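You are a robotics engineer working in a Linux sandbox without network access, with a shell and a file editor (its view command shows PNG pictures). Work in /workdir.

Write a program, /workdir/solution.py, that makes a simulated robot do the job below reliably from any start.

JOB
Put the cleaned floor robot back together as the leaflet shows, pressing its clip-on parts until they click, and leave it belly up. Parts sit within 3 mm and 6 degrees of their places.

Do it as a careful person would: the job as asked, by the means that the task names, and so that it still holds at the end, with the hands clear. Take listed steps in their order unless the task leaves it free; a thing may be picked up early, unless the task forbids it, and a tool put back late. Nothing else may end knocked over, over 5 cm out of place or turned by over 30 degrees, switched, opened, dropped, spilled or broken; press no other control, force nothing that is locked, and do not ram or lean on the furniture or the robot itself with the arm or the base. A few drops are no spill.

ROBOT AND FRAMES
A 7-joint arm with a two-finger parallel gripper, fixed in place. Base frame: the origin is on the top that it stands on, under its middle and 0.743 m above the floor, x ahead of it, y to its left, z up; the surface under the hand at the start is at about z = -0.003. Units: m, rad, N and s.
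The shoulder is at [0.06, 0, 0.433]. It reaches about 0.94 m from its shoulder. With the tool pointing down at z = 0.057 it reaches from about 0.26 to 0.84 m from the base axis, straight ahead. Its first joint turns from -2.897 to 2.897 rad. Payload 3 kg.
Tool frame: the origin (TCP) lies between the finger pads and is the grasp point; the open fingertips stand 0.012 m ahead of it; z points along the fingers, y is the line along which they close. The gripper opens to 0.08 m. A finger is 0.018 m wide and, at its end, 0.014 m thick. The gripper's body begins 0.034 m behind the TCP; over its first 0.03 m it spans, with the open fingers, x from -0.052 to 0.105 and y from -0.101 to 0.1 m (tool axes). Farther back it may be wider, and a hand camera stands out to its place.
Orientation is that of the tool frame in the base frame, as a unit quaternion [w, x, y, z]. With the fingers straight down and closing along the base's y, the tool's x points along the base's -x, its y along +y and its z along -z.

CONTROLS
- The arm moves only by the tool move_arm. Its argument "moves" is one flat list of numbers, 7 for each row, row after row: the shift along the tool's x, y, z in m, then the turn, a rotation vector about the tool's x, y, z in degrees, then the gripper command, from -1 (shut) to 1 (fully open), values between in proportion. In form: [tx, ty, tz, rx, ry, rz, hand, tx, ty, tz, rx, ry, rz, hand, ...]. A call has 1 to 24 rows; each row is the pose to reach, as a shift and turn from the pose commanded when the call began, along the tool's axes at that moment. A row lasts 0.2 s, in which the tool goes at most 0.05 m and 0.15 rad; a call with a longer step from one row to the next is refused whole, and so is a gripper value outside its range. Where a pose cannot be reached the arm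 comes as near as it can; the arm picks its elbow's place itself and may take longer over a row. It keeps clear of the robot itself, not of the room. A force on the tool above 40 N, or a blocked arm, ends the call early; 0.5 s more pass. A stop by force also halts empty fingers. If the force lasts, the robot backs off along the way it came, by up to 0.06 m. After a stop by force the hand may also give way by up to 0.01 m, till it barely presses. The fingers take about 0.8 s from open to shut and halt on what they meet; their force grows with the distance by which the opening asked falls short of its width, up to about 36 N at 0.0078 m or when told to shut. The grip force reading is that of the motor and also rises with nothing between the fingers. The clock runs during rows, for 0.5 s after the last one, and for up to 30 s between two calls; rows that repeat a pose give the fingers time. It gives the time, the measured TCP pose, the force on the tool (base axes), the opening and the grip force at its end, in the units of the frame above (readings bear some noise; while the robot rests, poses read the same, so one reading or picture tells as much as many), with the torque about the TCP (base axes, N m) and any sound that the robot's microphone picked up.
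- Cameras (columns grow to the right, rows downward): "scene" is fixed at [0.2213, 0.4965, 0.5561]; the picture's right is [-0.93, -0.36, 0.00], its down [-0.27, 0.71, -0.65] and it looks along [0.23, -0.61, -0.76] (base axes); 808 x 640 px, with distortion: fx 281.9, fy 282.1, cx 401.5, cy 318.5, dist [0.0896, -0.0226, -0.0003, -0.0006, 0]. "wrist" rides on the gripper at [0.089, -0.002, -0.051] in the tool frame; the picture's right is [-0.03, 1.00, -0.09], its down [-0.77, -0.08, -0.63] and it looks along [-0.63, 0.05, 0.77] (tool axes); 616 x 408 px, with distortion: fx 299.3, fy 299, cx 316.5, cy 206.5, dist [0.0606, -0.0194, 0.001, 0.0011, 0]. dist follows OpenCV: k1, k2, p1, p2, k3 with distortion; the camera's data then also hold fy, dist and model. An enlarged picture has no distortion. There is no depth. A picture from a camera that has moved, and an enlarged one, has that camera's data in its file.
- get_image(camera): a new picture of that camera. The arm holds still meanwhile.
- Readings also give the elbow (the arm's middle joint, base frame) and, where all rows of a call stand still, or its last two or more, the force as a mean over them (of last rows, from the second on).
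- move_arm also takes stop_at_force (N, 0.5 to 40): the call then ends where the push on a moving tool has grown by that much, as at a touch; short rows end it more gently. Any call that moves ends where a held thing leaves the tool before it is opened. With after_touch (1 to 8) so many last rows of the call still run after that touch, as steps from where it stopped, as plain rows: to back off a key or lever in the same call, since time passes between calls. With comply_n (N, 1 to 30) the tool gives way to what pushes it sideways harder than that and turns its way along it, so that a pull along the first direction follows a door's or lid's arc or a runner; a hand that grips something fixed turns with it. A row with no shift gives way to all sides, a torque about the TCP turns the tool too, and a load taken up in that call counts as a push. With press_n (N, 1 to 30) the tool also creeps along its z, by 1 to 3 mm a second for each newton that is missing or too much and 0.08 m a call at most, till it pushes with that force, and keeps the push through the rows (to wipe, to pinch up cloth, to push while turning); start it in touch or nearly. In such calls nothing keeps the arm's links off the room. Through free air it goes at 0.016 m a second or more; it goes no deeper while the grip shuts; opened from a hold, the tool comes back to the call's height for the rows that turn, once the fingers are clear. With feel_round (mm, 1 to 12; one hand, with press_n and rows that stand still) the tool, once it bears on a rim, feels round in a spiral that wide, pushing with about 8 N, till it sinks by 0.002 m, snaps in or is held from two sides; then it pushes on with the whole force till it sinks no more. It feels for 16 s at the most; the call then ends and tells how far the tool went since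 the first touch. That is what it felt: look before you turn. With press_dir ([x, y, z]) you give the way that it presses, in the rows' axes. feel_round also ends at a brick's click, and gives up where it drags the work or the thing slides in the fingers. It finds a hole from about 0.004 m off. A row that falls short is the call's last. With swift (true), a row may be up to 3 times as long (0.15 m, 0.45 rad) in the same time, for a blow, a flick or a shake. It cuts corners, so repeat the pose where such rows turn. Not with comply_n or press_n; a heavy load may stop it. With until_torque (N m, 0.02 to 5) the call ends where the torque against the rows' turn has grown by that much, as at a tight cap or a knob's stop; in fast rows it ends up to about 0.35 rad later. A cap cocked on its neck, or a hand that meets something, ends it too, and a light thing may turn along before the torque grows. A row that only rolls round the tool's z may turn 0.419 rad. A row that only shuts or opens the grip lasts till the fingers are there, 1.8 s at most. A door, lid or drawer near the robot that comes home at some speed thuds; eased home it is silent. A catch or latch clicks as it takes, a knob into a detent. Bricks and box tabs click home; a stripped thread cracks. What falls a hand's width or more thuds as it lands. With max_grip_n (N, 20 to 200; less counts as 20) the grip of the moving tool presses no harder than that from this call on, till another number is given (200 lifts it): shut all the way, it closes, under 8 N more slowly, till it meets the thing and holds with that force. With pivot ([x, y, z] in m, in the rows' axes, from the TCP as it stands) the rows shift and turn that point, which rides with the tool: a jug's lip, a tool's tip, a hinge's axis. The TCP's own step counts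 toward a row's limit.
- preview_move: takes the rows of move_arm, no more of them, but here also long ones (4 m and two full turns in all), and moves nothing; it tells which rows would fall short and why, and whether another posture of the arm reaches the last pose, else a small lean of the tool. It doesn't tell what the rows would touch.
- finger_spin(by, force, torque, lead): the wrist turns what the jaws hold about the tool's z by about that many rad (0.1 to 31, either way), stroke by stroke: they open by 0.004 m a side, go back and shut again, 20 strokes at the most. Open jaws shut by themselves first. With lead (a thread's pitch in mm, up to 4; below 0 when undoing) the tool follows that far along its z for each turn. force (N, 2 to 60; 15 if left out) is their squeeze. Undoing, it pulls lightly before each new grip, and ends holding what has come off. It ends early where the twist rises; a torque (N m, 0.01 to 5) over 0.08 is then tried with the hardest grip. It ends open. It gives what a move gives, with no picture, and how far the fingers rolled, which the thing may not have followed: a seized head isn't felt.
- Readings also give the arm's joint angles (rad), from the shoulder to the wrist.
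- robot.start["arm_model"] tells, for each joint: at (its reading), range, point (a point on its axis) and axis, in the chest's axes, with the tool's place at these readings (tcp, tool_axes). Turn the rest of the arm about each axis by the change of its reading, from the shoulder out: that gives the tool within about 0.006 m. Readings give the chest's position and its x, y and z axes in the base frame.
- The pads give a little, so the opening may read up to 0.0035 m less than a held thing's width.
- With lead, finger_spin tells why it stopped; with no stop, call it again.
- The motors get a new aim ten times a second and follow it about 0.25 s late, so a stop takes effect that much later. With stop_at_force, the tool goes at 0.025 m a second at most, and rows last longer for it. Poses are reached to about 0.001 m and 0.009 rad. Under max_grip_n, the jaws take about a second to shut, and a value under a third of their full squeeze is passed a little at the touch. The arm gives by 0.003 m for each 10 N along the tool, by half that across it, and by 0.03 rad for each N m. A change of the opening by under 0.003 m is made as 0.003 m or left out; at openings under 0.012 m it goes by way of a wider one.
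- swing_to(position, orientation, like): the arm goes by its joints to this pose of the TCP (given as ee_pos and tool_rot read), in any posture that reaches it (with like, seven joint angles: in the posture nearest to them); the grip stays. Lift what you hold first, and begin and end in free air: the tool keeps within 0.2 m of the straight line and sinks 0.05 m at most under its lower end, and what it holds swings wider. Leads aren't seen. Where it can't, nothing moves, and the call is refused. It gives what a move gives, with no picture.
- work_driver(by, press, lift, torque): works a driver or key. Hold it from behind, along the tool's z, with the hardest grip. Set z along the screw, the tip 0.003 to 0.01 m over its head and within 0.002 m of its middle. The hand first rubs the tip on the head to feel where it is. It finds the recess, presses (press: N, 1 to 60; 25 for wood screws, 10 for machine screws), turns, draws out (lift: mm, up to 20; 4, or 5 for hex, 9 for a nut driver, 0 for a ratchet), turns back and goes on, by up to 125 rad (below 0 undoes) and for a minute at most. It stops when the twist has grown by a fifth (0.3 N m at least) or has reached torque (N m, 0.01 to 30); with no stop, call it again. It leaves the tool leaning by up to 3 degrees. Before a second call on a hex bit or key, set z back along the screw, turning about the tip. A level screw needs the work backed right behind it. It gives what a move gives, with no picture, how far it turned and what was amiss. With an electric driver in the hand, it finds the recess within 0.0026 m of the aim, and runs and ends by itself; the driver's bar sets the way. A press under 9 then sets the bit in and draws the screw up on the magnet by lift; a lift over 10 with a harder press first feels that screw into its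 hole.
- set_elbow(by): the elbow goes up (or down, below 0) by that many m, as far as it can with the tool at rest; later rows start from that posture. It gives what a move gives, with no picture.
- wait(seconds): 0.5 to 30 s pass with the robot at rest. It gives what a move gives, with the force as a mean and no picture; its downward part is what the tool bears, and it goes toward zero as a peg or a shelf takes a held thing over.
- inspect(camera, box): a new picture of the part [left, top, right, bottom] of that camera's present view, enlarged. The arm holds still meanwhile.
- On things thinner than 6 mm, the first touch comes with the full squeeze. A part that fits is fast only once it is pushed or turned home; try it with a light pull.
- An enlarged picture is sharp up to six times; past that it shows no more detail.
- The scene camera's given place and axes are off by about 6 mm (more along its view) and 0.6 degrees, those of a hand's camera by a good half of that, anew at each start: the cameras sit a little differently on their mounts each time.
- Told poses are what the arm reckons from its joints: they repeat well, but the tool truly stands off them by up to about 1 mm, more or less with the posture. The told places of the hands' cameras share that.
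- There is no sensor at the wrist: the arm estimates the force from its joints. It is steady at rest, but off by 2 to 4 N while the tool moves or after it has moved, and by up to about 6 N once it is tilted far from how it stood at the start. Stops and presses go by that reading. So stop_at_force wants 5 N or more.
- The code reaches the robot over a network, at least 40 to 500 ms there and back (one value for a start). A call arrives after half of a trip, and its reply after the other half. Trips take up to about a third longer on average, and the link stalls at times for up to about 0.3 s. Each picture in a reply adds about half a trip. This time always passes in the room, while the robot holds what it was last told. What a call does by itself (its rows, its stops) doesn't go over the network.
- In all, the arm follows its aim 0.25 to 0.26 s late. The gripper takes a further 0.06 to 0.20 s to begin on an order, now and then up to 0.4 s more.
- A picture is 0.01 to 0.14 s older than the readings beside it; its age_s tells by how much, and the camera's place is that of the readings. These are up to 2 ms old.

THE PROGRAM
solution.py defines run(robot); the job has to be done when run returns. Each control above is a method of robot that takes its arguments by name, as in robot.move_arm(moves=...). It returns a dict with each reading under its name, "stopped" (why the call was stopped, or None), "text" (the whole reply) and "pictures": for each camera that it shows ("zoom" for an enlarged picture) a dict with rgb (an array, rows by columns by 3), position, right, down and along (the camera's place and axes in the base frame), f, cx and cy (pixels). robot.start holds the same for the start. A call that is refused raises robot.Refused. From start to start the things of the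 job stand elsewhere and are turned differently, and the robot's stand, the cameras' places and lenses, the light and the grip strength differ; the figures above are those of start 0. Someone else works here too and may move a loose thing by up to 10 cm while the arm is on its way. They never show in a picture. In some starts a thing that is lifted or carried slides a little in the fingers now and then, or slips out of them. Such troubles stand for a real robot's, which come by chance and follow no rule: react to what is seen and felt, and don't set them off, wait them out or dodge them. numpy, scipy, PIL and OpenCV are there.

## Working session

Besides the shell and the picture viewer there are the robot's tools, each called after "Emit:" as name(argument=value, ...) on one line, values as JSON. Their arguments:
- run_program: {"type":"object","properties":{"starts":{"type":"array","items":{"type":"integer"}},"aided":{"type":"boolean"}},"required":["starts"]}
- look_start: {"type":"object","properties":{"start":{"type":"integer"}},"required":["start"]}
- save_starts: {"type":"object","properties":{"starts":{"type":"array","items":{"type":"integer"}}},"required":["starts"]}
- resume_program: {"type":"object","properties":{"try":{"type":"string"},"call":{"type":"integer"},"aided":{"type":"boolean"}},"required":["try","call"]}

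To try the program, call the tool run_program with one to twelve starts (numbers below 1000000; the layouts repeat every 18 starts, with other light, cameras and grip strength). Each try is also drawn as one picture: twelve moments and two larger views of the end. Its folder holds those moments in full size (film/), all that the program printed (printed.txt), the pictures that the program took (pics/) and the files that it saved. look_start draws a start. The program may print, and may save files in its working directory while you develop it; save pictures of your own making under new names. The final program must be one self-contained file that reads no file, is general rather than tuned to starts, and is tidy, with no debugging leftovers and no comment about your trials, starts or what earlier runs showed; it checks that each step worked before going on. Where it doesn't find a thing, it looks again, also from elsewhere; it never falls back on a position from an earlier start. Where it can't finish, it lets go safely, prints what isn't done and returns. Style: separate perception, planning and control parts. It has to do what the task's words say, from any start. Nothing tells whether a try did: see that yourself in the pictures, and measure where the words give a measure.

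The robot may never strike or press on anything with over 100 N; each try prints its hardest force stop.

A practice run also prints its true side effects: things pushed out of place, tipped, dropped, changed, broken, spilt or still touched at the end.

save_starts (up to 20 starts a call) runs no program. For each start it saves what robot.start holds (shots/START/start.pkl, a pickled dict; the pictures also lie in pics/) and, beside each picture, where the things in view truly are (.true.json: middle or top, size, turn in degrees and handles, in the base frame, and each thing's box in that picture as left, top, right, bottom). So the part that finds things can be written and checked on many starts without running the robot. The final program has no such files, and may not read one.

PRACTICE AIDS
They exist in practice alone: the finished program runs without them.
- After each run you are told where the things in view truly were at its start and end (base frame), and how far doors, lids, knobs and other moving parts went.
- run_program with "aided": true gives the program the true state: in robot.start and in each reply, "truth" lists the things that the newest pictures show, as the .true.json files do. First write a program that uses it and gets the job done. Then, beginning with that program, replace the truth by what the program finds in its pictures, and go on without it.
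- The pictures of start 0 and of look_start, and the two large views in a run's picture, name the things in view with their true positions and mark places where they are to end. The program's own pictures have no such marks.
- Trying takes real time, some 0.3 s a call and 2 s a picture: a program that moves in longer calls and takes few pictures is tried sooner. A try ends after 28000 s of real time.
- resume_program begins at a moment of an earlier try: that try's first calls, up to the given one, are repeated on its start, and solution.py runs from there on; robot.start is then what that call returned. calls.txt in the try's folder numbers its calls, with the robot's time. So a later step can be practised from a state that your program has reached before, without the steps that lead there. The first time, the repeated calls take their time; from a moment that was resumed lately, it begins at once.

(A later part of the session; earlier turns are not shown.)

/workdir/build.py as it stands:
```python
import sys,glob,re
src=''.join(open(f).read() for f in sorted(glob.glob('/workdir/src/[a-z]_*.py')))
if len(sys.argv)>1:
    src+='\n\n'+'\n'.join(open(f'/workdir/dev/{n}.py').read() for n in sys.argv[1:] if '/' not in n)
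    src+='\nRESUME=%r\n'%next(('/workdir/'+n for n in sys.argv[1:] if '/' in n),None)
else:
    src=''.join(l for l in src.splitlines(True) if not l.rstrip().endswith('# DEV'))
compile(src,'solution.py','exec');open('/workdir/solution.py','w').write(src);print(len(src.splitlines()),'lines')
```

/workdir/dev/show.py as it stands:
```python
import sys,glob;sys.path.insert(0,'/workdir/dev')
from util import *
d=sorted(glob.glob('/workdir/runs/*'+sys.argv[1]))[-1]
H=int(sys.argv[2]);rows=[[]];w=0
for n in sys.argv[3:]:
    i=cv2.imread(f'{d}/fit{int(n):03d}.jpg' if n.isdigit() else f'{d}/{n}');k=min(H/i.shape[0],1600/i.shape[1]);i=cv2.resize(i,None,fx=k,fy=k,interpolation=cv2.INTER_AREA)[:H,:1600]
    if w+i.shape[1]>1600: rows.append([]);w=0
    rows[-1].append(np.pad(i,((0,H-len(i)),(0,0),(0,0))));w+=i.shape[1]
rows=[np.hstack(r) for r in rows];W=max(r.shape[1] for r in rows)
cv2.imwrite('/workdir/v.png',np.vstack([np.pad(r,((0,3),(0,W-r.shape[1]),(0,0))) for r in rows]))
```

Emit:
run_program(starts=[109,111,112,115,117,118,120,121,122,123], aided=true)

```text
start 109: the program ran to its end; ended at 1815 s after 840 calls; force stops 0; side effects: none; picture: runs/035_start109/film.png
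truly, at the start (base frame, m): floor robot body middle [0.459, -0.126, 0.04], turned -159.0 degrees; battery pack middle [0.184, -0.124, 0.021], turned -78.0 degrees; brush roller middle [0.891, 0.154, 0.01], turned 116.0 degrees; dust box middle [0.714, 0.215, 0.025], turned 180.0 degrees; mesh screen middle [0.276, -0.294, 0.011], turned 29.0 degrees; pleated filter middle [0.086, -0.387, 0.008], turned 111.0 degrees; battery cover middle [0.068, -0.212, 0.01], turned 118.0 degrees; brush guard middle [0.816, -0.051, 0.014], turned -23.0 degrees; axle clip middle [0.54, 0.274, 0.003], turned 59.0 degrees; wheel module middle [0.616, 0.026, 0.035], turned 49.0 degrees; side brush middle [0.564, 0.137, 0.01], turned 151.0 degrees; axle clip middle [0.78, 0.148, 0.011], turned 170.0 degrees; wheel module middle [0.289, -0.197, 0.035], turned 35.0 degrees; side brush middle [0.199, -0.26, 0.01], turned 6.0 degrees; ball caster middle [0.728, 0.133, 0.018], turned 78.0 degrees; mop plate middle [0.256, -0.448, 0.009], turned 177.0 degrees
truly, at the end (base frame, m): floor robot body middle [0.46, -0.126, 0.04], turned -159.0 degrees; brush roller middle [0.465, -0.137, 0.057], turned -159.0 degrees; dust box middle [0.489, -0.201, 0.054], turned -159.0 degrees; pleated filter middle [0.489, -0.2, 0.079], turned -159.0 degrees; battery cover middle [0.436, -0.062, 0.072], turned 21.0 degrees; brush guard middle [0.465, -0.137, 0.076], turned -159.0 degrees; axle clip middle [0.379, -0.17, 0.071], turned 21.0 degrees; wheel module middle [0.58, -0.093, 0.057], turned 21.0 degrees; side brush middle [0.334, -0.075, 0.077], turned -39.0 degrees; axle clip middle [0.55, -0.105, 0.071], turned -159.0 degrees; wheel module middle [0.349, -0.181, 0.056], turned 21.0 degrees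; side brush middle [0.525, 0.018, 0.077], turned 81.0 degrees; ball caster middle [0.416, -0.01, 0.071], turned 149.0 degrees; mop plate middle [0.505, -0.244, 0.075], turned -159.0 degrees; service mat middle [0.464, -0.107, 0.001], turned -150.0 degrees; leaflet middle [0.639, -0.356, 0.127], turned -151.0 degrees
battery cover: it slipped out of the fingers
battery cover: it slipped out of the fingers
dust box: it slipped out of the fingers
All parts are home.

start 111: the program ran to its end; ended at 1237 s after 636 calls; force stops 1, the hardest at 40 N; side effects: none; picture: runs/035_start111/film.png
truly, at the start (base frame, m): floor robot body middle [0.453, 0.402, 0.04], turned 141.0 degrees; battery pack middle [0.275, 0.632, 0.022], turned 177.0 degrees; brush roller middle [0.71, 0.234, 0.019], turned 14.0 degrees; dust box middle [0.83, 0.343, 0.026], turned -43.0 degrees; mesh screen middle [0.203, 0.469, 0.013], turned -39.0 degrees; pleated filter middle [0.036, 0.564, 0.012], turned 92.0 degrees; battery cover middle [0.09, 0.692, 0.01], turned 4.0 degrees; brush guard middle [0.668, 0.091, 0.015], turned -70.0 degrees; axle clip middle [0.823, 0.274, 0.013], turned 89.0 degrees; wheel module middle [0.621, 0.322, 0.035], turned -26.0 degrees; side brush middle [0.704, 0.403, 0.012], turned -60.0 degrees; axle clip middle [0.855, 0.19, 0.005], turned 132.0 degrees; wheel module middle [0.287, 0.503, 0.035], turned 140.0 degrees; side brush middle [0.209, 0.551, 0.012], turned -24.0 degrees; ball caster middle [0.679, 0.334, 0.02], turned -3.0 degrees; mop plate middle [0.063, 0.423, 0.01], turned -39.0 degrees
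truly, at the end (base frame, m): floor robot body middle [0.454, 0.403, 0.04], turned 141.0 degrees; brush roller middle [0.446, 0.395, 0.057], turned 141.0 degrees; dust box middle [0.406, 0.343, 0.054], turned 141.0 degrees; pleated filter middle [0.406, 0.343, 0.078], turned -39.0 degrees; battery cover middle [0.495, 0.454, 0.071], turned -39.0 degrees; brush guard middle [0.447, 0.394, 0.074], turned -39.0 degrees; axle clip middle [0.515, 0.34, 0.07], turned -39.0 degrees; wheel module middle [0.539, 0.32, 0.056], turned -39.0 degrees; side brush middle [0.586, 0.422, 0.076], turned 141.0 degrees; axle clip middle [0.379, 0.449, 0.07], turned 141.0 degrees; wheel module middle [0.355, 0.468, 0.057], turned 141.0 degrees; side brush middle [0.446, 0.546, 0.076], turned 21.0 degrees; ball caster middle [0.529, 0.496, 0.07], turned -74.0 degrees; mop plate middle [0.378, 0.309, 0.074], turned 141.0 degrees; service mat middle [0.442, 0.416, 0.003], turned 150.0 degrees
mop plate: it lies askew in the fingers
mop plate: it lies askew in the fingers
All parts are home.

start 112: the program ran to its end; ended at 1115 s after 591 calls; force stops 0; side effects: none; picture: runs/035_start112/film.png
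truly, at the start (base frame, m): floor robot body middle [0.48, 0.014, 0.042], turned -132.0 degrees; battery pack middle [0.235, -0.089, 0.023], turned 41.0 degrees; brush roller middle [0.824, 0.273, 0.02], turned -127.0 degrees; dust box middle [0.631, 0.422, 0.027], turned 8.0 degrees; mesh screen middle [0.378, -0.193, 0.013], turned -138.0 degrees; pleated filter middle [0.22, -0.321, 0.012], turned -43.0 degrees; battery cover middle [0.097, -0.224, 0.011], turned -25.0 degrees; brush guard middle [0.85, 0.08, 0.013], turned 123.0 degrees; axle clip middle [0.651, 0.222, 0.013], turned -80.0 degrees; wheel module middle [0.607, 0.168, 0.037], turned 22.0 degrees; side brush middle [0.547, 0.313, 0.012], turned 33.0 degrees; axle clip middle [0.745, 0.367, 0.013], turned -69.0 degrees; wheel module middle [0.339, -0.127, 0.037], turned -144.0 degrees; side brush middle [0.269, -0.18, 0.012], turned 116.0 degrees; ball caster middle [0.455, 0.355, 0.012], turned 34.0 degrees; mop plate middle [0.358, -0.335, 0.012], turned 60.0 degrees
truly, at the end (base frame, m): floor robot body middle [0.481, 0.014, 0.042], turned -132.0 degrees; brush roller middle [0.491, 0.007, 0.059], turned -132.0 degrees; dust box middle [0.542, -0.041, 0.057], turned 48.0 degrees; pleated filter middle [0.541, -0.041, 0.082], turned 48.0 degrees; battery cover middle [0.43, 0.061, 0.074], turned -132.0 degrees; brush guard middle [0.49, 0.006, 0.078], turned 48.0 degrees; axle clip middle [0.428, -0.063, 0.073], turned -132.0 degrees; wheel module middle [0.575, 0.099, 0.059], turned 48.0 degrees; side brush middle [0.474, 0.174, 0.08], turned 108.0 degrees; axle clip middle [0.553, 0.074, 0.073], turned -132.0 degrees; wheel module middle [0.406, -0.087, 0.059], turned -132.0 degrees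; side brush middle [0.329, 0.015, 0.08], turned 108.0 degrees; ball caster middle [0.388, 0.099, 0.074], turned -61.0 degrees; mop plate middle [0.576, -0.073, 0.078], turned -132.0 degrees; service mat middle [0.48, 0.014, 0.003], turned -132.0 degrees; leaflet middle [0.709, -0.182, 0.128], turned -134.0 degrees
brush guard: it has moved
All parts are home.

start 115: the program ran to its end; ended at 1084 s after 554 calls; force stops 0; side effects: none; picture: runs/035_start115/film.png
truly, at the start (base frame, m): floor robot body middle [0.403, 0.101, 0.037], turned -96.0 degrees; battery pack middle [0.22, -0.105, 0.018], turned -126.0 degrees; brush roller middle [0.538, 0.516, 0.015], turned -81.0 degrees; dust box middle [0.335, 0.496, 0.022], turned -157.0 degrees; mesh screen middle [0.422, -0.119, 0.009], turned 51.0 degrees; pleated filter middle [0.363, -0.259, 0.008], turned -12.0 degrees; battery cover middle [0.189, -0.284, 0.007], turned 19.0 degrees; brush guard middle [0.639, 0.437, 0.011], turned 118.0 degrees; axle clip middle [0.337, 0.557, 0.009], turned 35.0 degrees; wheel module middle [0.44, 0.296, 0.032], turned -112.0 degrees; side brush middle [0.316, 0.362, 0.008], turned -172.0 degrees; axle clip middle [0.466, 0.593, 0.001], turned 1.0 degrees; wheel module middle [0.341, -0.097, 0.032], turned 87.0 degrees; side brush middle [0.314, -0.184, 0.008], turned -49.0 degrees; ball caster middle [0.436, 0.36, 0.016], turned 44.0 degrees; mop plate middle [0.468, -0.267, 0.008], turned -83.0 degrees
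truly, at the end (base frame, m): floor robot body middle [0.404, 0.101, 0.037], turned -96.0 degrees; brush roller middle [0.415, 0.101, 0.054], turned -96.0 degrees; dust box middle [0.482, 0.092, 0.051], turned -96.0 degrees; pleated filter middle [0.482, 0.092, 0.076], turned 84.0 degrees; battery cover middle [0.337, 0.108, 0.068], turned -96.0 degrees; brush guard middle [0.415, 0.1, 0.072], turned 84.0 degrees; axle clip middle [0.425, 0.188, 0.067], turned 84.0 degrees; wheel module middle [0.428, 0.22, 0.054], turned -96.0 degrees; side brush middle [0.326, 0.219, 0.073], turned 24.0 degrees; axle clip middle [0.406, 0.011, 0.067], turned 84.0 degrees; wheel module middle [0.402, -0.02, 0.053], turned -96.0 degrees; side brush middle [0.285, 0.015, 0.073], turned 143.0 degrees; ball caster middle [0.283, 0.114, 0.068], turned 154.0 degrees; mop plate middle [0.527, 0.088, 0.071], turned 84.0 degrees; service mat middle [0.392, 0.109, -0.001], turned -103.0 degrees; leaflet middle [0.72, 0.118, 0.125], turned -103.0 degrees
dust box: it slipped out of the fingers
side brush: it has moved
All parts are home.

start 117: the program ran to its end; ended at 1326 s after 702 calls; force stops 0; side effects: none; picture: runs/035_start117/film.png
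truly, at the start (base frame, m): floor robot body middle [0.375, -0.304, 0.04], turned -180.0 degrees; battery pack middle [0.138, -0.204, 0.022], turned 18.0 degrees; brush roller middle [0.713, -0.298, 0.019], turned -175.0 degrees; dust box middle [0.846, -0.195, 0.022], turned -108.0 degrees; mesh screen middle [0.163, -0.388, 0.012], turned 8.0 degrees; pleated filter middle [0.025, -0.402, 0.012], turned 8.0 degrees; battery cover middle [0.099, -0.287, 0.011], turned -166.0 degrees; brush guard middle [0.744, -0.414, 0.015], turned -13.0 degrees; axle clip middle [0.633, -0.03, 0.005], turned 63.0 degrees; wheel module middle [0.578, -0.253, 0.035], turned -7.0 degrees; side brush middle [0.608, -0.149, 0.011], turned 22.0 degrees; axle clip middle [0.696, -0.168, 0.012], turned 172.0 degrees; wheel module middle [0.199, -0.308, 0.035], turned 10.0 degrees; side brush middle [-0.046, -0.264, 0.011], turned 139.0 degrees; ball caster middle [0.632, -0.221, 0.019], turned 171.0 degrees; mop plate middle [0.038, -0.455, 0.011], turned -172.0 degrees
truly, at the end (base frame, m): floor robot body middle [0.373, -0.306, 0.04], turned 180.0 degrees; brush roller middle [0.374, -0.317, 0.057], turned 180.0 degrees; dust box middle [0.373, -0.384, 0.054], turned 180.0 degrees; pleated filter middle [0.373, -0.385, 0.078], turned 180.0 degrees; battery cover middle [0.373, -0.24, 0.071], turned 180.0 degrees; brush guard middle [0.373, -0.318, 0.075], turned 180.0 degrees; axle clip middle [0.285, -0.317, 0.07], turned 0.0 degrees; wheel module middle [0.493, -0.318, 0.056], turned 0.0 degrees; side brush middle [0.482, -0.199, 0.076], turned 59.0 degrees; axle clip middle [0.461, -0.318, 0.07], turned 180.0 degrees; wheel module middle [0.253, -0.317, 0.057], turned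 0.0 degrees; side brush middle [0.277, -0.216, 0.076], turned -60.0 degrees; ball caster middle [0.374, -0.186, 0.07], turned -144.0 degrees; mop plate middle [0.372, -0.429, 0.074], turned 0.0 degrees; service mat middle [0.389, -0.3, 0.003], turned -175.0 degrees; leaflet middle [0.43, -0.62, 0.129], turned 180.0 degrees
dust box: it slipped out of the fingers
mop plate: it does not go in
All parts are home.

start 118: the program ran to its end; ended at 1171 s after 655 calls; force stops 0; side effects: none; picture: runs/035_start118/film.png
truly, at the start (base frame, m): floor robot body middle [0.343, 0.214, 0.039], turned -79.0 degrees; battery pack middle [0.244, -0.005, 0.02], turned 90.0 degrees; brush roller middle [0.334, 0.585, 0.017], turned -87.0 degrees; dust box middle [0.175, 0.647, 0.024], turned 173.0 degrees; mesh screen middle [0.429, -0.018, 0.01], turned 98.0 degrees; pleated filter middle [0.403, -0.209, 0.009], turned -40.0 degrees; battery cover middle [0.22, -0.208, 0.008], turned 63.0 degrees; brush guard middle [0.48, 0.609, 0.012], turned -90.0 degrees; axle clip middle [0.23, 0.515, 0.01], turned 31.0 degrees; wheel module middle [0.312, 0.427, 0.034], turned 113.0 degrees; side brush middle [0.168, 0.442, 0.009], turned -63.0 degrees; axle clip middle [0.047, 0.463, 0.002], turned 27.0 degrees; wheel module middle [0.346, 0.01, 0.034], turned 97.0 degrees; side brush middle [0.362, -0.094, 0.009], turned 27.0 degrees; ball caster middle [0.271, 0.576, 0.017], turned 7.0 degrees; mop plate middle [0.507, -0.074, 0.009], turned 106.0 degrees
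truly, at the end (base frame, m): floor robot body middle [0.343, 0.213, 0.039], turned -80.0 degrees; brush roller middle [0.355, 0.216, 0.056], turned -80.0 degrees; dust box middle [0.424, 0.227, 0.054], turned -80.0 degrees; pleated filter middle [0.423, 0.227, 0.079], turned 100.0 degrees; battery cover middle [0.275, 0.201, 0.071], turned 100.0 degrees; brush guard middle [0.355, 0.215, 0.075], turned -80.0 degrees; axle clip middle [0.371, 0.124, 0.07], turned 100.0 degrees; wheel module middle [0.333, 0.338, 0.056], turned 100.0 degrees; side brush middle [0.231, 0.308, 0.077], turned 40.0 degrees; axle clip middle [0.339, 0.306, 0.07], turned 100.0 degrees; wheel module middle [0.377, 0.092, 0.057], turned -80.0 degrees; side brush middle [0.262, 0.078, 0.077], turned -80.0 degrees; ball caster middle [0.219, 0.191, 0.071], turned 137.0 degrees; mop plate middle [0.47, 0.235, 0.075], turned 100.0 degrees; service mat middle [0.338, 0.218, 0.0], turned -85.0 degrees; leaflet middle [0.664, 0.306, 0.126], turned -85.0 degrees
axle clip: the jaws did not shut on it
mop plate: it does not go in
All parts are home.

start 120: the program ran to its end; ended at 1724 s after 711 calls; force stops 0; side effects: none; picture: runs/035_start120/film.png
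truly, at the start (base frame, m): floor robot body middle [0.47, 0.052, 0.044], turned -125.0 degrees; battery pack middle [0.182, -0.138, 0.025], turned 70.0 degrees; brush roller middle [0.681, 0.297, 0.022], turned -126.0 degrees; dust box middle [0.643, 0.47, 0.029], turned -91.0 degrees; mesh screen middle [0.382, -0.192, 0.015], turned 37.0 degrees; pleated filter middle [0.295, -0.302, 0.015], turned -127.0 degrees; battery cover middle [0.172, -0.262, 0.014], turned -45.0 degrees; brush guard middle [0.814, 0.213, 0.017], turned -163.0 degrees; axle clip middle [0.583, 0.323, 0.015], turned 14.0 degrees; wheel module middle [0.559, 0.219, 0.039], turned 61.0 degrees; side brush middle [0.482, 0.333, 0.014], turned 43.0 degrees; axle clip middle [0.563, 0.385, 0.015], turned 169.0 degrees; wheel module middle [0.32, -0.091, 0.039], turned 29.0 degrees; ball caster middle [0.494, 0.397, 0.022], turned 10.0 degrees; mop plate middle [0.392, -0.294, 0.014], turned 48.0 degrees
truly, at the end (base frame, m): floor robot body middle [0.471, 0.052, 0.044], turned -125.0 degrees; brush roller middle [0.481, 0.046, 0.061], turned -125.0 degrees; dust box middle [0.537, 0.005, 0.058], turned -125.0 degrees; pleated filter middle [0.537, 0.005, 0.083], turned 55.0 degrees; battery cover middle [0.415, 0.092, 0.076], turned 55.0 degrees; brush guard middle [0.481, 0.045, 0.08], turned -125.0 degrees; axle clip middle [0.534, 0.12, 0.075], turned 55.0 degrees; wheel module middle [0.552, 0.146, 0.061], turned 55.0 degrees; side brush middle [0.46, 0.197, 0.081], turned -6.0 degrees; axle clip middle [0.428, -0.029, 0.075], turned -125.0 degrees; wheel module middle [0.409, -0.056, 0.06], turned 55.0 degrees; side brush middle [0.321, 0.035, 0.081], turned 114.0 degrees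; ball caster middle [0.369, 0.124, 0.075], turned -77.0 degrees; mop plate middle [0.575, -0.021, 0.079], turned 55.0 degrees; service mat middle [0.458, 0.046, 0.005], turned -126.0 degrees; leaflet middle [0.734, -0.087, 0.131], turned -126.0 degrees
wheel module: it slipped out of the fingers
All parts are home.

start 121: the program ran to its end; ended at 1070 s after 552 calls; force stops 0; side effects: none; picture: runs/035_start121/film.png
truly, at the start (base frame, m): floor robot body middle [0.361, 0.072, 0.039], turned -80.0 degrees; battery pack middle [0.251, -0.222, 0.021], turned -180.0 degrees; brush roller middle [0.374, 0.386, 0.019], turned -89.0 degrees; dust box middle [0.207, 0.404, 0.025], turned -67.0 degrees; mesh screen middle [0.426, -0.141, 0.012], turned -119.0 degrees; pleated filter middle [0.363, -0.337, 0.012], turned -98.0 degrees; battery cover middle [0.237, -0.344, 0.011], turned 69.0 degrees; brush guard middle [0.498, 0.401, 0.015], turned 6.0 degrees; axle clip middle [0.291, 0.395, 0.012], turned 101.0 degrees; wheel module middle [0.341, 0.27, 0.034], turned -111.0 degrees; side brush middle [0.194, 0.282, 0.011], turned -164.0 degrees; axle clip middle [0.034, 0.356, 0.005], turned -6.0 degrees; wheel module middle [0.356, -0.121, 0.034], turned 105.0 degrees; side brush middle [0.342, -0.205, 0.011], turned 7.0 degrees; ball caster middle [0.244, 0.536, 0.012], turned -97.0 degrees; mop plate middle [0.5, -0.276, 0.011], turned -66.0 degrees
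truly, at the end (base frame, m): floor robot body middle [0.361, 0.073, 0.039], turned -80.0 degrees; brush roller middle [0.372, 0.074, 0.056], turned -79.0 degrees; dust box middle [0.436, 0.086, 0.053], turned -80.0 degrees; pleated filter middle [0.435, 0.086, 0.076], turned 100.0 degrees; battery cover middle [0.297, 0.061, 0.069], turned 100.0 degrees; brush guard middle [0.371, 0.075, 0.073], turned -80.0 degrees; axle clip middle [0.387, -0.01, 0.068], turned -79.0 degrees; wheel module middle [0.351, 0.189, 0.055], turned -80.0 degrees; side brush middle [0.238, 0.157, 0.074], turned 160.0 degrees; axle clip middle [0.356, 0.159, 0.068], turned -80.0 degrees; wheel module middle [0.392, -0.04, 0.055], turned 100.0 degrees; side brush middle [0.286, -0.053, 0.074], turned -79.0 degrees; ball caster middle [0.245, 0.052, 0.069], turned -46.0 degrees; mop plate middle [0.478, 0.094, 0.072], turned 101.0 degrees; service mat middle [0.353, 0.071, 0.003], turned -89.0 degrees; leaflet middle [0.655, 0.112, 0.129], turned -87.0 degrees
mesh screen: the jaws did not shut on it
ball caster: it slipped out of the fingers
All parts are home.

start 122: the program ran to its end; ended at 1164 s after 573 calls; force stops 0; side effects: none; picture: runs/035_start122/film.png
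truly, at the start (base frame, m): floor robot body middle [0.461, 0.012, 0.04], turned -135.0 degrees; battery pack middle [0.213, -0.072, 0.021], turned 58.0 degrees; brush roller middle [0.757, 0.339, 0.018], turned 128.0 degrees; dust box middle [0.619, 0.383, 0.025], turned 50.0 degrees; mesh screen middle [0.366, -0.202, 0.012], turned 53.0 degrees; pleated filter middle [0.2, -0.328, 0.011], turned -161.0 degrees; battery cover middle [0.07, -0.212, 0.01], turned -126.0 degrees; brush guard middle [0.851, 0.18, 0.014], turned -167.0 degrees; axle clip middle [0.704, 0.458, 0.004], turned 71.0 degrees; wheel module middle [0.596, 0.177, 0.035], turned -94.0 degrees; axle clip middle [0.682, 0.315, 0.012], turned -63.0 degrees; wheel module middle [0.32, -0.117, 0.035], turned 65.0 degrees; side brush middle [0.285, -0.177, 0.011], turned 20.0 degrees; ball caster middle [0.641, 0.287, 0.019], turned -102.0 degrees; mop plate middle [0.333, -0.355, 0.011], turned -137.0 degrees; service mat middle [0.468, 0.019, 0.002], turned -133.0 degrees
truly, at the end (base frame, m): floor robot body middle [0.462, 0.012, 0.04], turned -135.0 degrees; brush roller middle [0.471, 0.005, 0.057], turned -135.0 degrees; dust box middle [0.518, -0.043, 0.054], turned 45.0 degrees; pleated filter middle [0.518, -0.044, 0.078], turned -135.0 degrees; battery cover middle [0.415, 0.06, 0.071], turned -135.0 degrees; brush guard middle [0.47, 0.004, 0.075], turned -135.0 degrees; axle clip middle [0.534, 0.067, 0.07], turned 45.0 degrees; wheel module middle [0.556, 0.089, 0.056], turned -135.0 degrees; side brush middle [0.476, 0.153, 0.076], turned -15.0 degrees; axle clip middle [0.407, -0.058, 0.07], turned 45.0 degrees; wheel module middle [0.385, -0.08, 0.056], turned -135.0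 degrees; side brush middle [0.311, 0.003, 0.076], turned -135.0 degrees; ball caster middle [0.377, 0.099, 0.071], turned 176.0 degrees; mop plate middle [0.549, -0.075, 0.074], turned 45.0 degrees; service mat middle [0.469, 0.02, 0.002], turned -133.0 degrees; leaflet middle [0.732, -0.189, 0.128], turned -132.0 degrees
All parts are home.

start 123: the program ran to its end; ended at 1575 s after 774 calls; force stops 0; side effects: none; picture: runs/035_start123/film.png
truly, at the start (base frame, m): floor robot body middle [0.344, 0.298, 0.039], turned -92.0 degrees; battery pack middle [0.202, 0.072, 0.02], turned 1.0 degrees; brush roller middle [0.408, 0.613, 0.016], turned 148.0 degrees; dust box middle [0.222, 0.767, 0.022], turned -135.0 degrees; mesh screen middle [0.404, 0.056, 0.01], turned 91.0 degrees; pleated filter middle [0.348, -0.177, 0.006], turned -153.0 degrees; battery cover middle [0.219, -0.136, 0.008], turned -50.0 degrees; brush guard middle [0.512, 0.688, 0.012], turned 74.0 degrees; axle clip middle [0.214, 0.653, 0.01], turned -151.0 degrees; wheel module middle [0.335, 0.501, 0.033], turned 132.0 degrees; side brush middle [0.061, 0.529, 0.001], turned -26.0 degrees; axle clip middle [0.308, 0.726, 0.01], turned -54.0 degrees; wheel module middle [0.328, 0.103, 0.033], turned -98.0 degrees; side brush middle [0.332, 0.018, 0.009], turned 177.0 degrees; ball caster middle [0.316, 0.625, 0.017], turned -14.0 degrees; mop plate middle [0.486, -0.092, 0.009], turned 20.0 degrees
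truly, at the end (base frame, m): floor robot body middle [0.345, 0.299, 0.039], turned -92.0 degrees; brush roller middle [0.357, 0.3, 0.056], turned -92.0 degrees; dust box middle [0.426, 0.297, 0.053], turned -92.0 degrees; pleated filter middle [0.426, 0.297, 0.078], turned -92.0 degrees; battery cover middle [0.277, 0.302, 0.07], turned -92.0 degrees; brush guard middle [0.357, 0.299, 0.074], turned -92.0 degrees; axle clip middle [0.36, 0.39, 0.069], turned -92.0 degrees; wheel module middle [0.362, 0.422, 0.056], turned 88.0 degrees; side brush middle [0.239, 0.186, 0.076], turned -92.0 degrees; axle clip middle [0.354, 0.208, 0.069], turned 88.0 degrees; wheel module middle [0.353, 0.176, 0.055], turned 88.0 degrees; side brush middle [0.247, 0.397, 0.076], turned -92.0 degrees; ball caster middle [0.221, 0.304, 0.07], turned -75.0 degrees; mop plate middle [0.471, 0.295, 0.074], turned 88.0 degrees; service mat middle [0.345, 0.299, 0.0], turned -92.0 degrees; leaflet middle [0.668, 0.317, 0.126], turned -93.0 degrees
battery pack: it lies askew in the fingers
battery pack: it lies askew in the fingers
axle clip: it slipped out of the fingers
axle clip: it slipped out of the fingers
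side brush: it slipped out of the fingers
All parts are home.
```

```bash
cd /workdir; ls runs/035_start123 | grep -v -E '^(fit|ck)'; ./knocks 035; grep -h posture runs/035*/log.txt | wc -l; grep -h posture runs/035*/log.txt | shuf -n 8 --random-source=build.py | cut -c1-150; grep -h "real time" runs/035*/log.txt | tr '\n' ';'; grep -c refus runs/035*/log.txt | tr '\n' ' '; grep -h -E "drag|limit" runs/035*/log.txt | cut -c1-150
```

```text
calls.txt
film
film.png
log.txt
pics
printed.txt
solution.py
035_start109 696 mesh screen examined : filter 15
39
379 972:   posture [-1.94 0.364 1.14 2.74 -0.139 -0.185 1.68] [-1.89 0.346 0.993 2.71 -0.579 -0.182 2.05] 
408 934:   posture [0.361 0.551 0.000279 2.72 9.7e-05 -0.131 -3.23] [0.353 0.553 -0.049 2.71 -0.246 -0.122 -3.03] 
543 1084:   posture [-0.0491 -0.0494 0.106 2.34 0.0994 1.33 -0.0179] [0.155 -0.049 -0.096 2.33 0.089 1.33 -0.01] 
82 143:   posture [-0.0889 0.466 -0.0659 2.73 2.63 0.0609 -3.5] [0.106 0.466 -0.169 2.77 2.44 0.115 -3.21] 
265 474:   posture [-0.416 0.501 0.219 2.47 2.6 -0.207 0.364] [-0.452 0.499 0.295 2.5 2.41 -0.213 0.586] 
121 210:   posture [0.657 0.474 0.233 2.49 2.6 -0.213 1.21] [0.703 0.475 0.136 2.47 2.82 -0.206 0.955] 
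552 1051:   posture [-0.158 0.379 0.306 2.59 2.61 -0.184 -0.18] [-0.201 0.377 0.394 2.62 2.42 -0.19 0.047] 
562 1142:   posture [0.163 0.528 0.000683 2.75 0.000212 -0.133 -1.42] [0.166 0.529 -0.044 2.74 -0.178 -0.133 -1.28] 
838 1814: real time 3251 cpu 675.6 ;636 1237: real time 2376 cpu 376.2 ;590 1115: real time 2263 cpu 347.1 ;545 1084: real time 2201 cpu 355.6 ;699 1326: real time 2810 cpu 436.8 ;646 1171: real time 2382 cpu 300 ;703 1723: real time 3080 cpu 553.5 ;548 1070: real time 2154 cpu 353.7 ;569 1163: real time 2162 cpu 320.2 ;770 1574: real time 2905 cpu 574.8 ;runs/035_start109/log.txt:4 runs/035_start111/log.txt:0 runs/035_start112/log.txt:2 runs/035_start115/log.txt:18 runs/035_start117/log.txt:6 runs/035_start118/log.txt:18 runs/035_start120/log.txt:14 runs/035_start121/log.txt:8 runs/035_start122/log.txt:8 runs/035_start123/log.txt:8 695 1550: drags [0.2 1.6 7.9] <-0.2 1.0 1.3|0.1 0.0 -0.1> 
696 1553: dragged pleated filter [-0.0483 0.0129 0] [-0.3 -0.9 1.2] <0.4 0.0 3.7|0.1 0.1 0.0> 
474 919: drags [-0.5 0.6 2.9] <-1.0 1.0 -0.2|-0.1 0.0 0.1> 
475 921:   > stopped in row 6: the force on the tool passed its limit at 40 N (the readings are from after the stop) 
475 921: dragged mop plate [0.0354 0.0354 0] [-0.7 1.7 -0.4] <22.6 -22.4 -0.3|0.1 0.1 0.0> 
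```

```bash
cd /workdir; for s in 111 117 118 121 123; do echo == $s; ./lg 035_start$s . 140 | grep -v -E 'bears|checkpoint|posture|refus' | grep -B7 -E 'TROUBLE.*(askew|not go|not shut)' | cut -d: -f2-; done
```

```text
== 111
 SEATED pleated filter 0 {-0.2 -0.1 0|0 t0} 
 examined mop plate 0.947 0.947 1 {-0.7 0.1 1.2|-1 t5}  #70
 grasp mop plate 0.685 0.655 True 0.0299 0.046 
 confirm 0.876 0.93 0.803 {-0.5 -0.7 1.0|-0 t0}  #71
 gripped 0.0301 0.0299 [-1.2 0.3 -0.4] 
 in hand 0.831 0.304 <2.1 0.3 3.2|0 -0.9 0> {0.7 -0.9 -0.1|-0 t1}  #72
 in hand 0.775 0.304 <-0.4 0 0.1|0.1 0 0.1> {0.8 -0.3 -1.1|0 t0}  #73
 TROUBLE mop plate it lies askew in the fingers 
--
 dragged mop plate [0.0354 0.0354 0] [-0.7 1.7 -0.4] <22.6 -22.4 -0.3|0.1 0.1 0> 
 examined mop plate 0.916 0.916 1 {-1.1 -0.5 1.6|-0 t4}  #76
 grasp mop plate 0.764 0.733 True 0.0299 0.046 
 confirm 0.864 0.874 0.822 {-1.2 -0.9 0.9|-1 t0}  #77
 gripped 0.0306 0.0299 [-2.7 0.6 0.7] 
 in hand 0.823 0.31 <0.2 0.4 3.8|0 -1.8 -0.2> {-2.6 -0.7 -0.9|-0 t2}  #78
 in hand 0.75 0.306 <0.3 0 -0.2|0 0.6 -0.1> {-1.2 0.1 -1.7|0 t1}  #79
 TROUBLE mop plate it lies askew in the fingers 
== 117
 body 0.778 0.0512 <-2.0 -0.5 0.1|0 0 -0.3> 2  #79
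   at 73.99 for 69 [-3.1 1.1 9.3] 
   at 69.47 for 69 [0.1 1.1 3.2] 
   > stopped in row 5: touch 
   at 68.83 for 66 [-1.4 3.3 4.5] 
   > stopped in row 5: touch 
   at 69.12 for 66 [1.4 0.4 4.2] 
 TROUBLE mop plate it does not go in 
== 118
 pushed brush roller -0.532 [-1.2 -1.3 1] 
 SEATED brush roller 0 {0.5 -0.1 2.1|-0 t0} 
 examined axle clip 0.972 0.972 1 {0.6 0.1 0.6|0 t0}  #20
 grasp axle clip 0.308 0.286 True 0.0298 0.046 
 confirm 0.968 0.977 1 {0.8 0.1 0.4|0 t0}  #21
   ~ moved axle clip [-7 -98 0] -2 t0 
 gripped 0 0.0298 [-0.3 -1.4 1.1] 
 TROUBLE axle clip the jaws did not shut on it 
--
 in hand 0.99 0.358 <-0.4 0 -0.6|-0.1 0.5 0.9> {0 0.2 0.3|0 t0}  #76
 body 0.998 0.043 <0.1 -0.1 0|0 0 -0.2> 2  #77
   at 69.58 for 69 [-0.9 -2.5 0.3] 
   > stopped in row 5: touch 
   at 68.37 for 66 [-3.7 -1.7 5.2] 
   > stopped in row 4: touch 
   at 68.04 for 66 [-1.3 -1.7 2.8] 
 TROUBLE mop plate it does not go in 
== 121
 pushed dust box -0.27 [-2.1 0.5 -1.1] 
 SEATED dust box 0 {0 0 0.2|0 t0} 
 examined mesh screen 0.955 0.955 1 {0.2 0.5 1.2|0 t0}  #51
 grasp mesh screen 0.858 0.314 True 0.00738 0.039 
 confirm 0.919 0.957 1 {0.3 0.3 1.0|0 t0}  #52
   ~ moved mesh screen [56 29 0] 2 t0 
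 gripped 0 0.00738 [-1.7 0 -0.9] 
 TROUBLE mesh screen the jaws did not shut on it 
== 123
   > stopped in row 5: touch 
 set down <0.4 -0.3 0.4|-0.1 -0.1 -0.1> [-0.2 -1.8 -3] 
 examined battery pack 0.975 0.975 1 {-0.2 0.2 -0.4|0 t0}  #6
 grasp battery pack 0.00534 0 True 0.0371 0.053 
 confirm 0.975 0.985 1 {0.1 0.2 -0.6|0 t0}  #7
 gripped 0.0367 0.0371 [-2.7 -2.5 -0.5] 
 in hand 0.688 0.874 <-0.1 0.1 -0.4|-0.2 0 0> {0.8 0 0.3|0 t0}  #8
 TROUBLE battery pack it lies askew in the fingers 
--
 set down <-0.4 -0.2 0.2|0.1 0.1 0> [-2.7 -1.5 -3.8] 
 relocated 0.899 <-0.1 0.1 -0.1|0 -0.1 0>  #9
 examined battery pack 0.976 0.976 1 {0.2 0.3 -0.5|0 t0}  #10
 grasp battery pack 0.305 0 True 0.0371 0.053 
 confirm 0.967 0.978 1 {0.6 0.2 -0.7|0 t0}  #11
 gripped 0.0367 0.0371 [-1.4 -1.5 0.2] 
 in hand 0.647 0.878 <0.1 0.1 -0.5|0 -0.1 0.1> {-0.1 -0.3 0.1|0 t0}  #12
 TROUBLE battery pack it lies askew in the fingers 
```

```bash
cd /workdir; for s in 117 118; do echo == $s; ./lg 035_start$s . 120 | grep -v -E 'checkpoint|posture|refus|stopped in|confirm' | sed -n '/SEATED pleated/,/SEATED mop/p' | cut -d: -f2-; done; python3 dev/show.py 035_start123 300 8 12
```

```text
== 117
 SEATED pleated filter 0 {0.2 -0.9 -0.7|0 t0} 
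 examined mop plate 0.976 0.976 0.931 {0.6 -0.2 -0.2|0 t0}  #71
 grasp mop plate 0.0849 0 True 0.0304 0.046 
 gripped 0.0298 0.0304 [0 -0.4 0.4] 
 in hand 0.999 0.441 <0.3 0.2 -0.3|0 -0.1 -0.2> {-0.6 0.8 0.1|0 t0}  #73
 in hand 0.988 0.445 <0 0 0|0.1 -0.1 0> {-0.2 0.2 -0.4|1 t0}  #74
 body 0.996 0.053 <-0.2 -0.5 0|0 0 0> 2  #75
   at 68.75 for 69 [-0.7 0.3 -0.3] 
   bears [-4.3 2.3 11.8] [-0.244 -1.06 4.21] 
   bears [-3.3 2.9 17.8] [0.536 -1.26 6.91] 
   bears [-2.8 4.1 25.3] [1.22 -1.48 9.81] 
   at 68.44 for 66 [-0.9 1.5 3.6] 
   bears [-3.6 0.1 7] [0.1 -0.3 2.6] 
   bears [-6.2 2.4 14.3] [0.18 -0.54 5] 
   bears [-5.1 4.3 21.2] [0.98 -0.94 7.9] 
   at 68.65 for 66 [-1.1 1 3.9] 
 in hand 0.991 0.445 <0.1 0 0|0 -0.1 -0.1> {-0.9 0.9 -0.4|0 t0}  #76
 body 0.995 0.0548 <-0.4 0.5 -0.1|0 0 0.1> 2  #77
   at 68.92 for 69 [-0.6 0.7 0.9] 
   bears [-3.6 5.6 12.4] [-0.107 -0.609 4.42] 
   bears [-4.9 5.5 17.2] [0.233 -1.31 7.12] 
   bears [-6 7.4 23.8] [0.933 -1.89 10] 
   at 68.25 for 66 [-4.4 3.1 4.8] 
   ~ moved brush roller [-3 0 0] 360 t15 
   ~ moved dust box [-3 0 0] 360 t0 
   ~ moved mesh screen [-3 0 0] -1 t0 
   ~ moved pleated filter [-4 0 0] 360 t0 
   ~ moved brush guard [-3 0 1] 360 t0 
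   ~ moved axle clip [-3 1 0] 0 t0 
   ~ moved wheel module [-3 -1 0] 0 t1 
   ~ moved wheel module [-2 2 0] -1 t1 
   bears [-0.9 1.5 7.1] [-5.55e-14 -0.6 2.2] 
   bears [-2.3 0.6 12.5] [0.1 -1 5.1] 
   bears [-3.4 3.1 20.3] [0.58 -1.32 8] 
   at 69.03 for 66 [-1.2 0.9 3.5] 
 in hand 0.99 0.449 <-0.2 0 0|0 0.1 0.9> {-0.7 0 0|-0 t0}  #78
 body 0.778 0.0512 <-2.0 -0.5 0.1|0 0 -0.3> 2  #79
   at 73.99 for 69 [-3.1 1.1 9.3] 
   at 69.47 for 69 [0.1 1.1 3.2] 
   bears [-1.7 5.8 16.3] [0.4 -0.5 5.39] 
   at 68.83 for 66 [-1.4 3.3 4.5] 
   bears [-0.6 0.6 6.8] [0.1 -0.5 2.4] 
   bears [0.2 0.1 13.5] [0.44 -0.86 5.3] 
   bears [-0.8 2.2 21.3] [0.62 -1.22 8.1] 
   at 69.12 for 66 [1.4 0.4 4.2] 
 TROUBLE mop plate it does not go in 
 set down <1.1 -0.1 -0.3|0.1 -0.2 0.1> [-1.8 0.7 1.5] 
 relocated 0.971 <4.9 0.9 0|0 -0.2 -0.3>  #80
 examined mop plate 0.971 0.971 0.938 {1.0 0.7 -0.2|-0 t0}  #81
 grasp mop plate 0.385 0 True 0.0304 0.046 
 gripped 0.0298 0.0304 [-1.8 0.5 0.5] 
 in hand 0.997 0.462 <0.7 0.1 0|0 0.1 0.1> {-0.3 0.7 -0.6|-0 t0}  #83
 in hand 0.99 0.462 <0.1 0 -0.1|0 0 0> {-1.3 0.8 -0.8|0 t0}  #84
 body 0.993 0.0539 <-0.3 -0.1 -0.4|0 0.1 0> 2  #85
   at 68.77 for 69 [-1.2 0.5 -0.6] 
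   bears [-3.4 4.7 11] [0.0675 -0.752 4.34] 
   bears [-5 4.1 16.2] [0.327 -1.37 7.04] 
   bears [-3.9 6.5 23.1] [1.01 -1.97 10] 
   at 68.34 for 66 [-2.1 4.4 5.7] 
   bears [-0.8 3.5 8.3] [0.5 -0.2 2] 
   bears [0.3 2.2 13.7] [0.78 -0.64 4.9] 
   bears [-2.3 7.9 22.8] [0.74 -0.82 7.8] 
   at 68.09 for 66 [-2.9 5.1 5] 
 in hand 0.991 0.457 <0 0 -0.2|0 0.3 -0.1> {-1.1 0.7 0|0 t0}  #86
 body 0.994 0.064 <0.9 0.3 0.1|0 0 -0.1> 2  #87
   at 69.22 for 69 [-3.2 0.1 0] 
   bears [-4 0.7 9.7] [-0.512 -0.743 4.4] 
   bears [-4.8 7 17.8] [0.308 -0.883 7] 
   at 67.85 for 66 [-3.4 4.9 5.7] 
   at 67.85 for 66 [-3.4 4.9 5.7] 
 in hand 0.976 0.445 <0 0 0|0 -0.3 0> {-0.8 0 -0.2|0 t0}  #88
 release at 68.13 0 
   bears [-1.9 2 8.4] [0.1 -0.2 2.8] 
   bears [-1.5 1.3 14.4] [0.44 -0.66 5.7] 
   bears [-3.2 3.7 21.6] [0.8 -1.08 8.5] 
 pushed mop plate 1.42 [-1.5 1.1 4.5] 
 SEATED mop plate 1 {0.1 1.7 -1.0|-0 t0} 
== 118
 SEATED pleated filter 0 {0.4 0.4 0.2|-0 t0} 
 examined mop plate 0.975 0.975 1 {0.1 -0.3 0.5|-0 t0}  #69
 grasp mop plate 0.0642 0 True 0.0318 0.048 
 gripped 0.0311 0.0318 [-1.8 -2.5 2.7] 
 in hand 0.979 0.32 <0.3 0.1 0|0 0 -0.2> {-0.7 -0.5 0.3|0 t0}  #71
 in hand 0.991 0.364 <0.1 0 0|0.1 0.1 0> {-0.1 -0.2 0.6|-0 t0}  #72
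 body 0.998 0.043 <-0.5 -0.1 -0.4|0 0.1 -0.1> 2  #73
   at 69.22 for 69 [-0.1 -1.5 1.7] 
   bears [-0.8 -4.6 12.3] [0.453 -0.0966 4.33] 
   bears [-3 -5.4 20.1] [0.733 0.543 7.33] 
   at 68.36 for 66 [-1.2 -3.6 5.4] 
   ~ moved axle clip [-2 -2 0] -1 t0 
   ~ moved wheel module [-3 -2 0] -1 t1 
   > the tool went since the first touch: [-0.002, -0.0035, -0.0004] 
   bears [-5.6 -3.5 10] [0.4 -0.1 2.2] 
   bears [-6 -2.1 16.6] [1.14 0.04 5.1] 
   at 68.74 for 66 [-2.7 -1 5.9] 
 in hand 0.99 0.364 <-0.4 0 -0.2|0 0.7 -0.4> {-0.3 0.1 0.5|0 t1}  #74
 body 0.996 0.0503 <1.5 -1.4 0.1|0 0 -0.4> 2  #75
   at 68.62 for 69 [0.3 -2.4 0.1] 
   bears [-0.9 -4.4 9.7] [0.818 0.00383 4.45] 
   bears [-3.7 -5.3 18.3] [1.28 0.264 6.95] 
   bears [-3.8 -6.3 25.5] [2.2 0.604 9.95] 
   at 68.33 for 66 [-1 -4.2 4.3] 
   > the tool went since the first touch: [-0.0002, -0.0015, -0.0007] 
   bears [-3 -2.2 9.2] [0.1 0 2.3] 
   bears [-6.5 0.3 14.4] [0.52 0.2 5.1] 
   bears [-4.9 -4.6 25.2] [1.62 0.1 8] 
   at 68.21 for 66 [-2.1 -1.8 4.9] 
 in hand 0.99 0.358 <-0.4 0 -0.6|-0.1 0.5 0.9> {0 0.2 0.3|0 t0}  #76
 body 0.998 0.043 <0.1 -0.1 0|0 0 -0.2> 2  #77
   at 69.58 for 69 [-0.9 -2.5 0.3] 
   bears [-2.2 -3.2 8.9] [0.758 -0.3 4.6] 
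   bears [-6.2 -4.3 18.4] [0.998 -0.0203 7.3] 
   at 68.37 for 66 [-3.7 -1.7 5.2] 
   bears [-3.3 -1.8 6.9] [0.7 -0.2 2.1] 
   bears [-3 -2.3 12.5] [0.74 -0.2 5] 
   bears [-5.6 -3.3 20.6] [0.92 -2.78e-14 7.9] 
   at 68.04 for 66 [-1.3 -1.7 2.8] 
 TROUBLE mop plate it does not go in 
 set down <-0.2 0.3 0|0 0.1 0.2> [-0.7 -1.7 2.2] 
 relocated 0.973 <0.6 1.6 0.3|-0.1 -0.2 -0.1>  #78
 examined mop plate 0.976 0.976 1 {0 -0.4 0.3|-0 t0}  #79
 grasp mop plate 0.364 0 True 0.0318 0.048 
 gripped 0.0311 0.0318 [-0.6 -1.2 0.2] 
 in hand 0.98 0.304 <-0.1 0.1 0.2|0 0 -0.1> {-0.4 -0.1 0.2|-0 t0}  #81
 in hand 0.992 0.352 <-0.1 0 0|0 -0.1 0> {-0.2 0.1 0.8|0 t0}  #82
 body 0.981 0.0411 <-0.9 -0.8 -0.2|0.1 0.1 -0.3> 2  #83
   at 69.5 for 69 [-1.1 -2.9 0.4] 
   bears [-1.9 -3.5 10.2] [0.491 0.373 4.22] 
   bears [-3.2 -2.4 15.7] [0.911 0.553 6.92] 
   bears [-5.7 -5.7 23.9] [1.39 0.513 9.82] 
   at 68.29 for 66 [-2.1 -2.8 4.9] 
   bears [-2.3 -2.5 6.4] [0.5 0.2 1.7] 
   bears [-2.6 -3.3 12.7] [0.68 0.48 4.7] 
   bears [-7.1 -1 23] [1.32 0.92 7.6] 
   at 68.7 for 66 [-2.6 -1 4.2] 
 in hand 0.992 0.348 <0 0 -0.1|-0.1 0.3 -0.2> {0 -0.2 1.0|-0 t0}  #84
 body 0.998 0.0439 <0.1 -0.1 -0.1|0 0.1 0.1> 2  #85
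   at 69.13 for 69 [0.3 -2.3 1.3] 
   bears [-0.2 -4.1 10.3] [0.571 -0.181 4.34] 
   bears [-3.4 -3.1 18.3] [0.411 0.419 7.14] 
   at 68.19 for 66 [-0.7 -3.2 4.7] 
   bears [-2 -1.1 7.9] [-5.55e-14 2.78e-14 2.2] 
   bears [-1.5 -1.8 14] [0.5 0.12 5.1] 
   bears [-4 -0.2 21.9] [0.8 0.38 8.1] 
   at 68.87 for 66 [-0.8 -1.6 4.5] 
 in hand 0.989 0.346 <-0.3 0 -0.3|-0.1 0.2 0.9> {0.3 0.5 0.6|0 t0}  #86
 body 0.998 0.0439 <-0.5 0.3 0|0 0 0.1> 2  #87
   at 69.48 for 69 [-0.3 -1.4 0.3] 
   bears [-2.7 -5 10] [0.848 -0.0772 4.26] 
   bears [-3.3 -3.4 18.3] [1.23 0.563 7.16] 
   bears [-3.2 -4 26.2] [2.03 0.783 10.2] 
   at 67.93 for 66 [-1.9 -3.9 5.6] 
   at 67.93 for 66 [-1.9 -3.9 5.6] 
 in hand 0.959 0.301 <0.1 0 -0.1|0 -0.3 -0.2> {-0.4 0.4 0.5|0 t1}  #88
 release at 68.34 0 
   bears [-2.6 -2.8 7.9] [0.2 0.1 2.8] 
   bears [-2.9 -1.9 14.5] [0.66 0.16 5.7] 
   > heard: snap 
   bears [-3.5 -3.9 21.3] [0.98 -0.16 7.7] 
 pushed mop plate 0.306 [-0.4 -2 0.8] 
 SEATED mop plate 1 {0.6 0.7 -0.4|-0 t0} 
```

View /workdir/v.png

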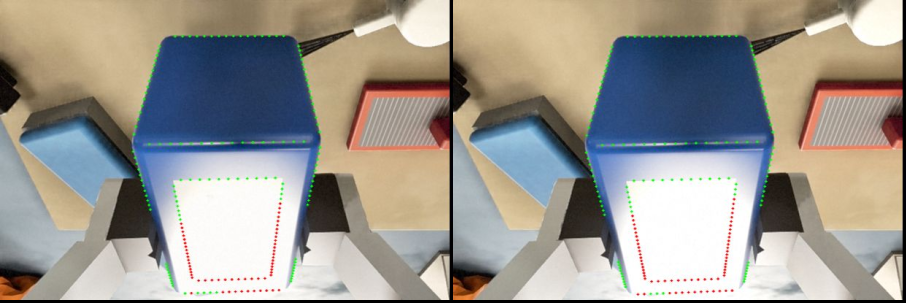

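```bash
cd /workdir; cat runs/02[6-9]*/log.txt runs/03[035]*/log.txt | grep -E ' at [0-9.]+ for' | awk '{d=$4-$6; k=$6; b=(d<1?"<1":d<2?"1-2":d<3?"2-3":d<4?"3-4":d<6?"4-6":">6"); c[k" "b]++} END{for(x in c) print x, c[x]}' | sort -n | awk '{if($1!=p){printf "\n%s:",$1;p=$1} printf "  %s:%s",$2,$3}'; echo; cat runs/02[6-9]*/log.txt runs/03[035]*/log.txt | grep TROUBLE | cut -d' ' -f4- | grep -v purpose | sort | uniq -c | sort -rn | head -40
```

```text
54:  1-2:4  4-6:2  <1:50
58:  1-2:13  2-3:1  <1:35
60:  1-2:64  3-4:2  <1:104
61:  1-2:1  <1:150
62:  1-2:3  2-3:2  3-4:5  4-6:9  <1:83  >6:1
63:  1-2:58  2-3:1  3-4:1  <1:118
66:  1-2:62  2-3:23  3-4:4  4-6:1  <1:10
67.3:  1-2:14  4-6:2  <1:130
69:  1-2:3  2-3:1  4-6:1  <1:47
71:  <1:38
72:  1-2:1  <1:34
72.03:  <1:1
72.06:  <1:1
72.08:  <1:1
72.2:  1-2:3  3-4:1  <1:70
     57 wheel module no grasp reaches it 
     25 axle clip no grasp reaches it 
     16 battery pack it lies askew in the fingers 
     15 wheel module the fingers met something 
     14 brush guard no grasp reaches it 
     13 side brush no grasp reaches it 
     13 mop plate no grasp reaches it 
     11 axle clip the fingers met something 
     10 ball caster the body has moved 
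      7 dust box it slipped out of the fingers 
      4 side brush it slipped out of the fingers 
      4 mop plate it slipped out of the fingers 
      3 battery cover it slipped out of the fingers 
      3 ball caster the fingers met something 
      3 axle clip it slipped out of the fingers 
      2 wheel module the jaws did not shut on it 
      2 side brush it has moved 
      2 pleated filter it slipped out of the fingers 
      2 mop plate it lies askew in the fingers 
      2 mop plate it does not go in 
      2 ball caster it slipped out of the fingers 
      1 wheel module it slipped out of the fingers 
      1 wheel module it has moved 
      1 wheel module it does not go home 
      1 mesh screen the jaws did not shut on it 
      1 brush roller it has moved 
      1 brush guard it has moved 
      1 battery pack the jaws did not shut on it 
      1 battery pack the arm cannot go that way 
      1 battery pack it slipped out of the fingers 
      1 battery pack it has moved 
      1 battery cover it has moved 
      1 ball caster it has moved 
      1 ball caster a pose is out of reach 
      1 axle clip the jaws did not shut on it 
      1 axle clip it has moved 
      1 axle clip a swing was stopped (the arm was blocked; the commanded pose is now the measured one) 
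      1 axle clip a swing was stopped (the arm was blocked (forearm on something outside); the commanded pose is now the measured one) 
```

```bash
cd /workdir; grep -E ' at 6[5-9].* for 62 ' runs/02[6-9]*/log.txt runs/03[035]*/log.txt | cut -d/ -f2 | sort | uniq -c | tr '\n' ' '; echo; grep -c 'the body has moved' runs/02[6-9]*/log.txt runs/03[035]*/log.txt | grep -v ':0'; grep -c 'askew in' runs/02[6-9]*/log.txt runs/03[035]*/log.txt | grep -v ':0' | tr '\n' ' '; f=$(grep -l -E ' at 6[5-9].* for 62 ' runs/03[35]*/log.txt | head -1); grep -v bears $f | grep -B6 -A8 -E ' at 6[5-9].* for 62 ' | cut -c1-140 | head -40
```

```text
      2 028_start57       1 029_start55       1 029_start57       1 029_start62       1 029_start81       1 029_start89       2 033_start100       1 033_start104       1 033_start90       1 035_start111       1 035_start112       1 035_start121       1 035_start122 
runs/027_start13/log.txt:9
runs/033_start102/log.txt:1
runs/028_start55/log.txt:13 runs/030_start100/log.txt:1 runs/035_start111/log.txt:2 runs/035_start123/log.txt:2 463 1190: grasp axle clip 0.106 0 True 0.0298 0.046 
465 1208: confirm 0.924 0.943 1 {-0.3 -0.3 -0.2|0 t0}  #54
469 1222: gripped 0.0289 0.0298 [-0.3 -0.6 0.5] 
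471 1223: in hand 0.972 0.758 <-0.6 0.2 0.2|-0.0 0.1 -0.0> {0.0 0.4 -0.4|0 t0}  #55
474 1230: in hand 0.924 0.758 <0.3 -0.0 -0.4|0.0 1.8 -0.1> {0.1 -1.2 0.3|-0 t2}  #56
474 1230: body 0.885 0.357 <0.2 0.3 0.7|0.3 -0.1 0.1> 1  #57
476 1235:   at 69.08 for 62 [-1.2 -0.1 16.5] 
477 1252:   ~ moved wheel module [31 7 0] 1 t0 
477 1252:   > the tool went since the first touch: [-0.0017, -0.0044, -0.0023] 
478 1253:   at 66.91 for 62 [0 0.1 3.5] 
481 1255: in hand 0.914 0.753 <-0.2 0.1 -0.3|0.4 1.3 -0.4> {0.6 -1.2 0.4|0 t1}  #58
481 1255: body 0.947 0.385 <-0.1 0.3 -0.0|-0.0 0.0 -0.1> 1  #59
483 1260:   at 61.93 for 62 [0.2 0 2.6] 
485 1263:   > heard: snap 
486 1264:   at 60.42 for 60 [0.3 0.7 0.8] 
486 1264:   at 60.42 for 60 [0.3 0.7 0.8] 
486 1264: release at 60.42 1 
488 1267: SEATED axle clip 1 {0.4 -0.6 -0.5|1 t0} 
```

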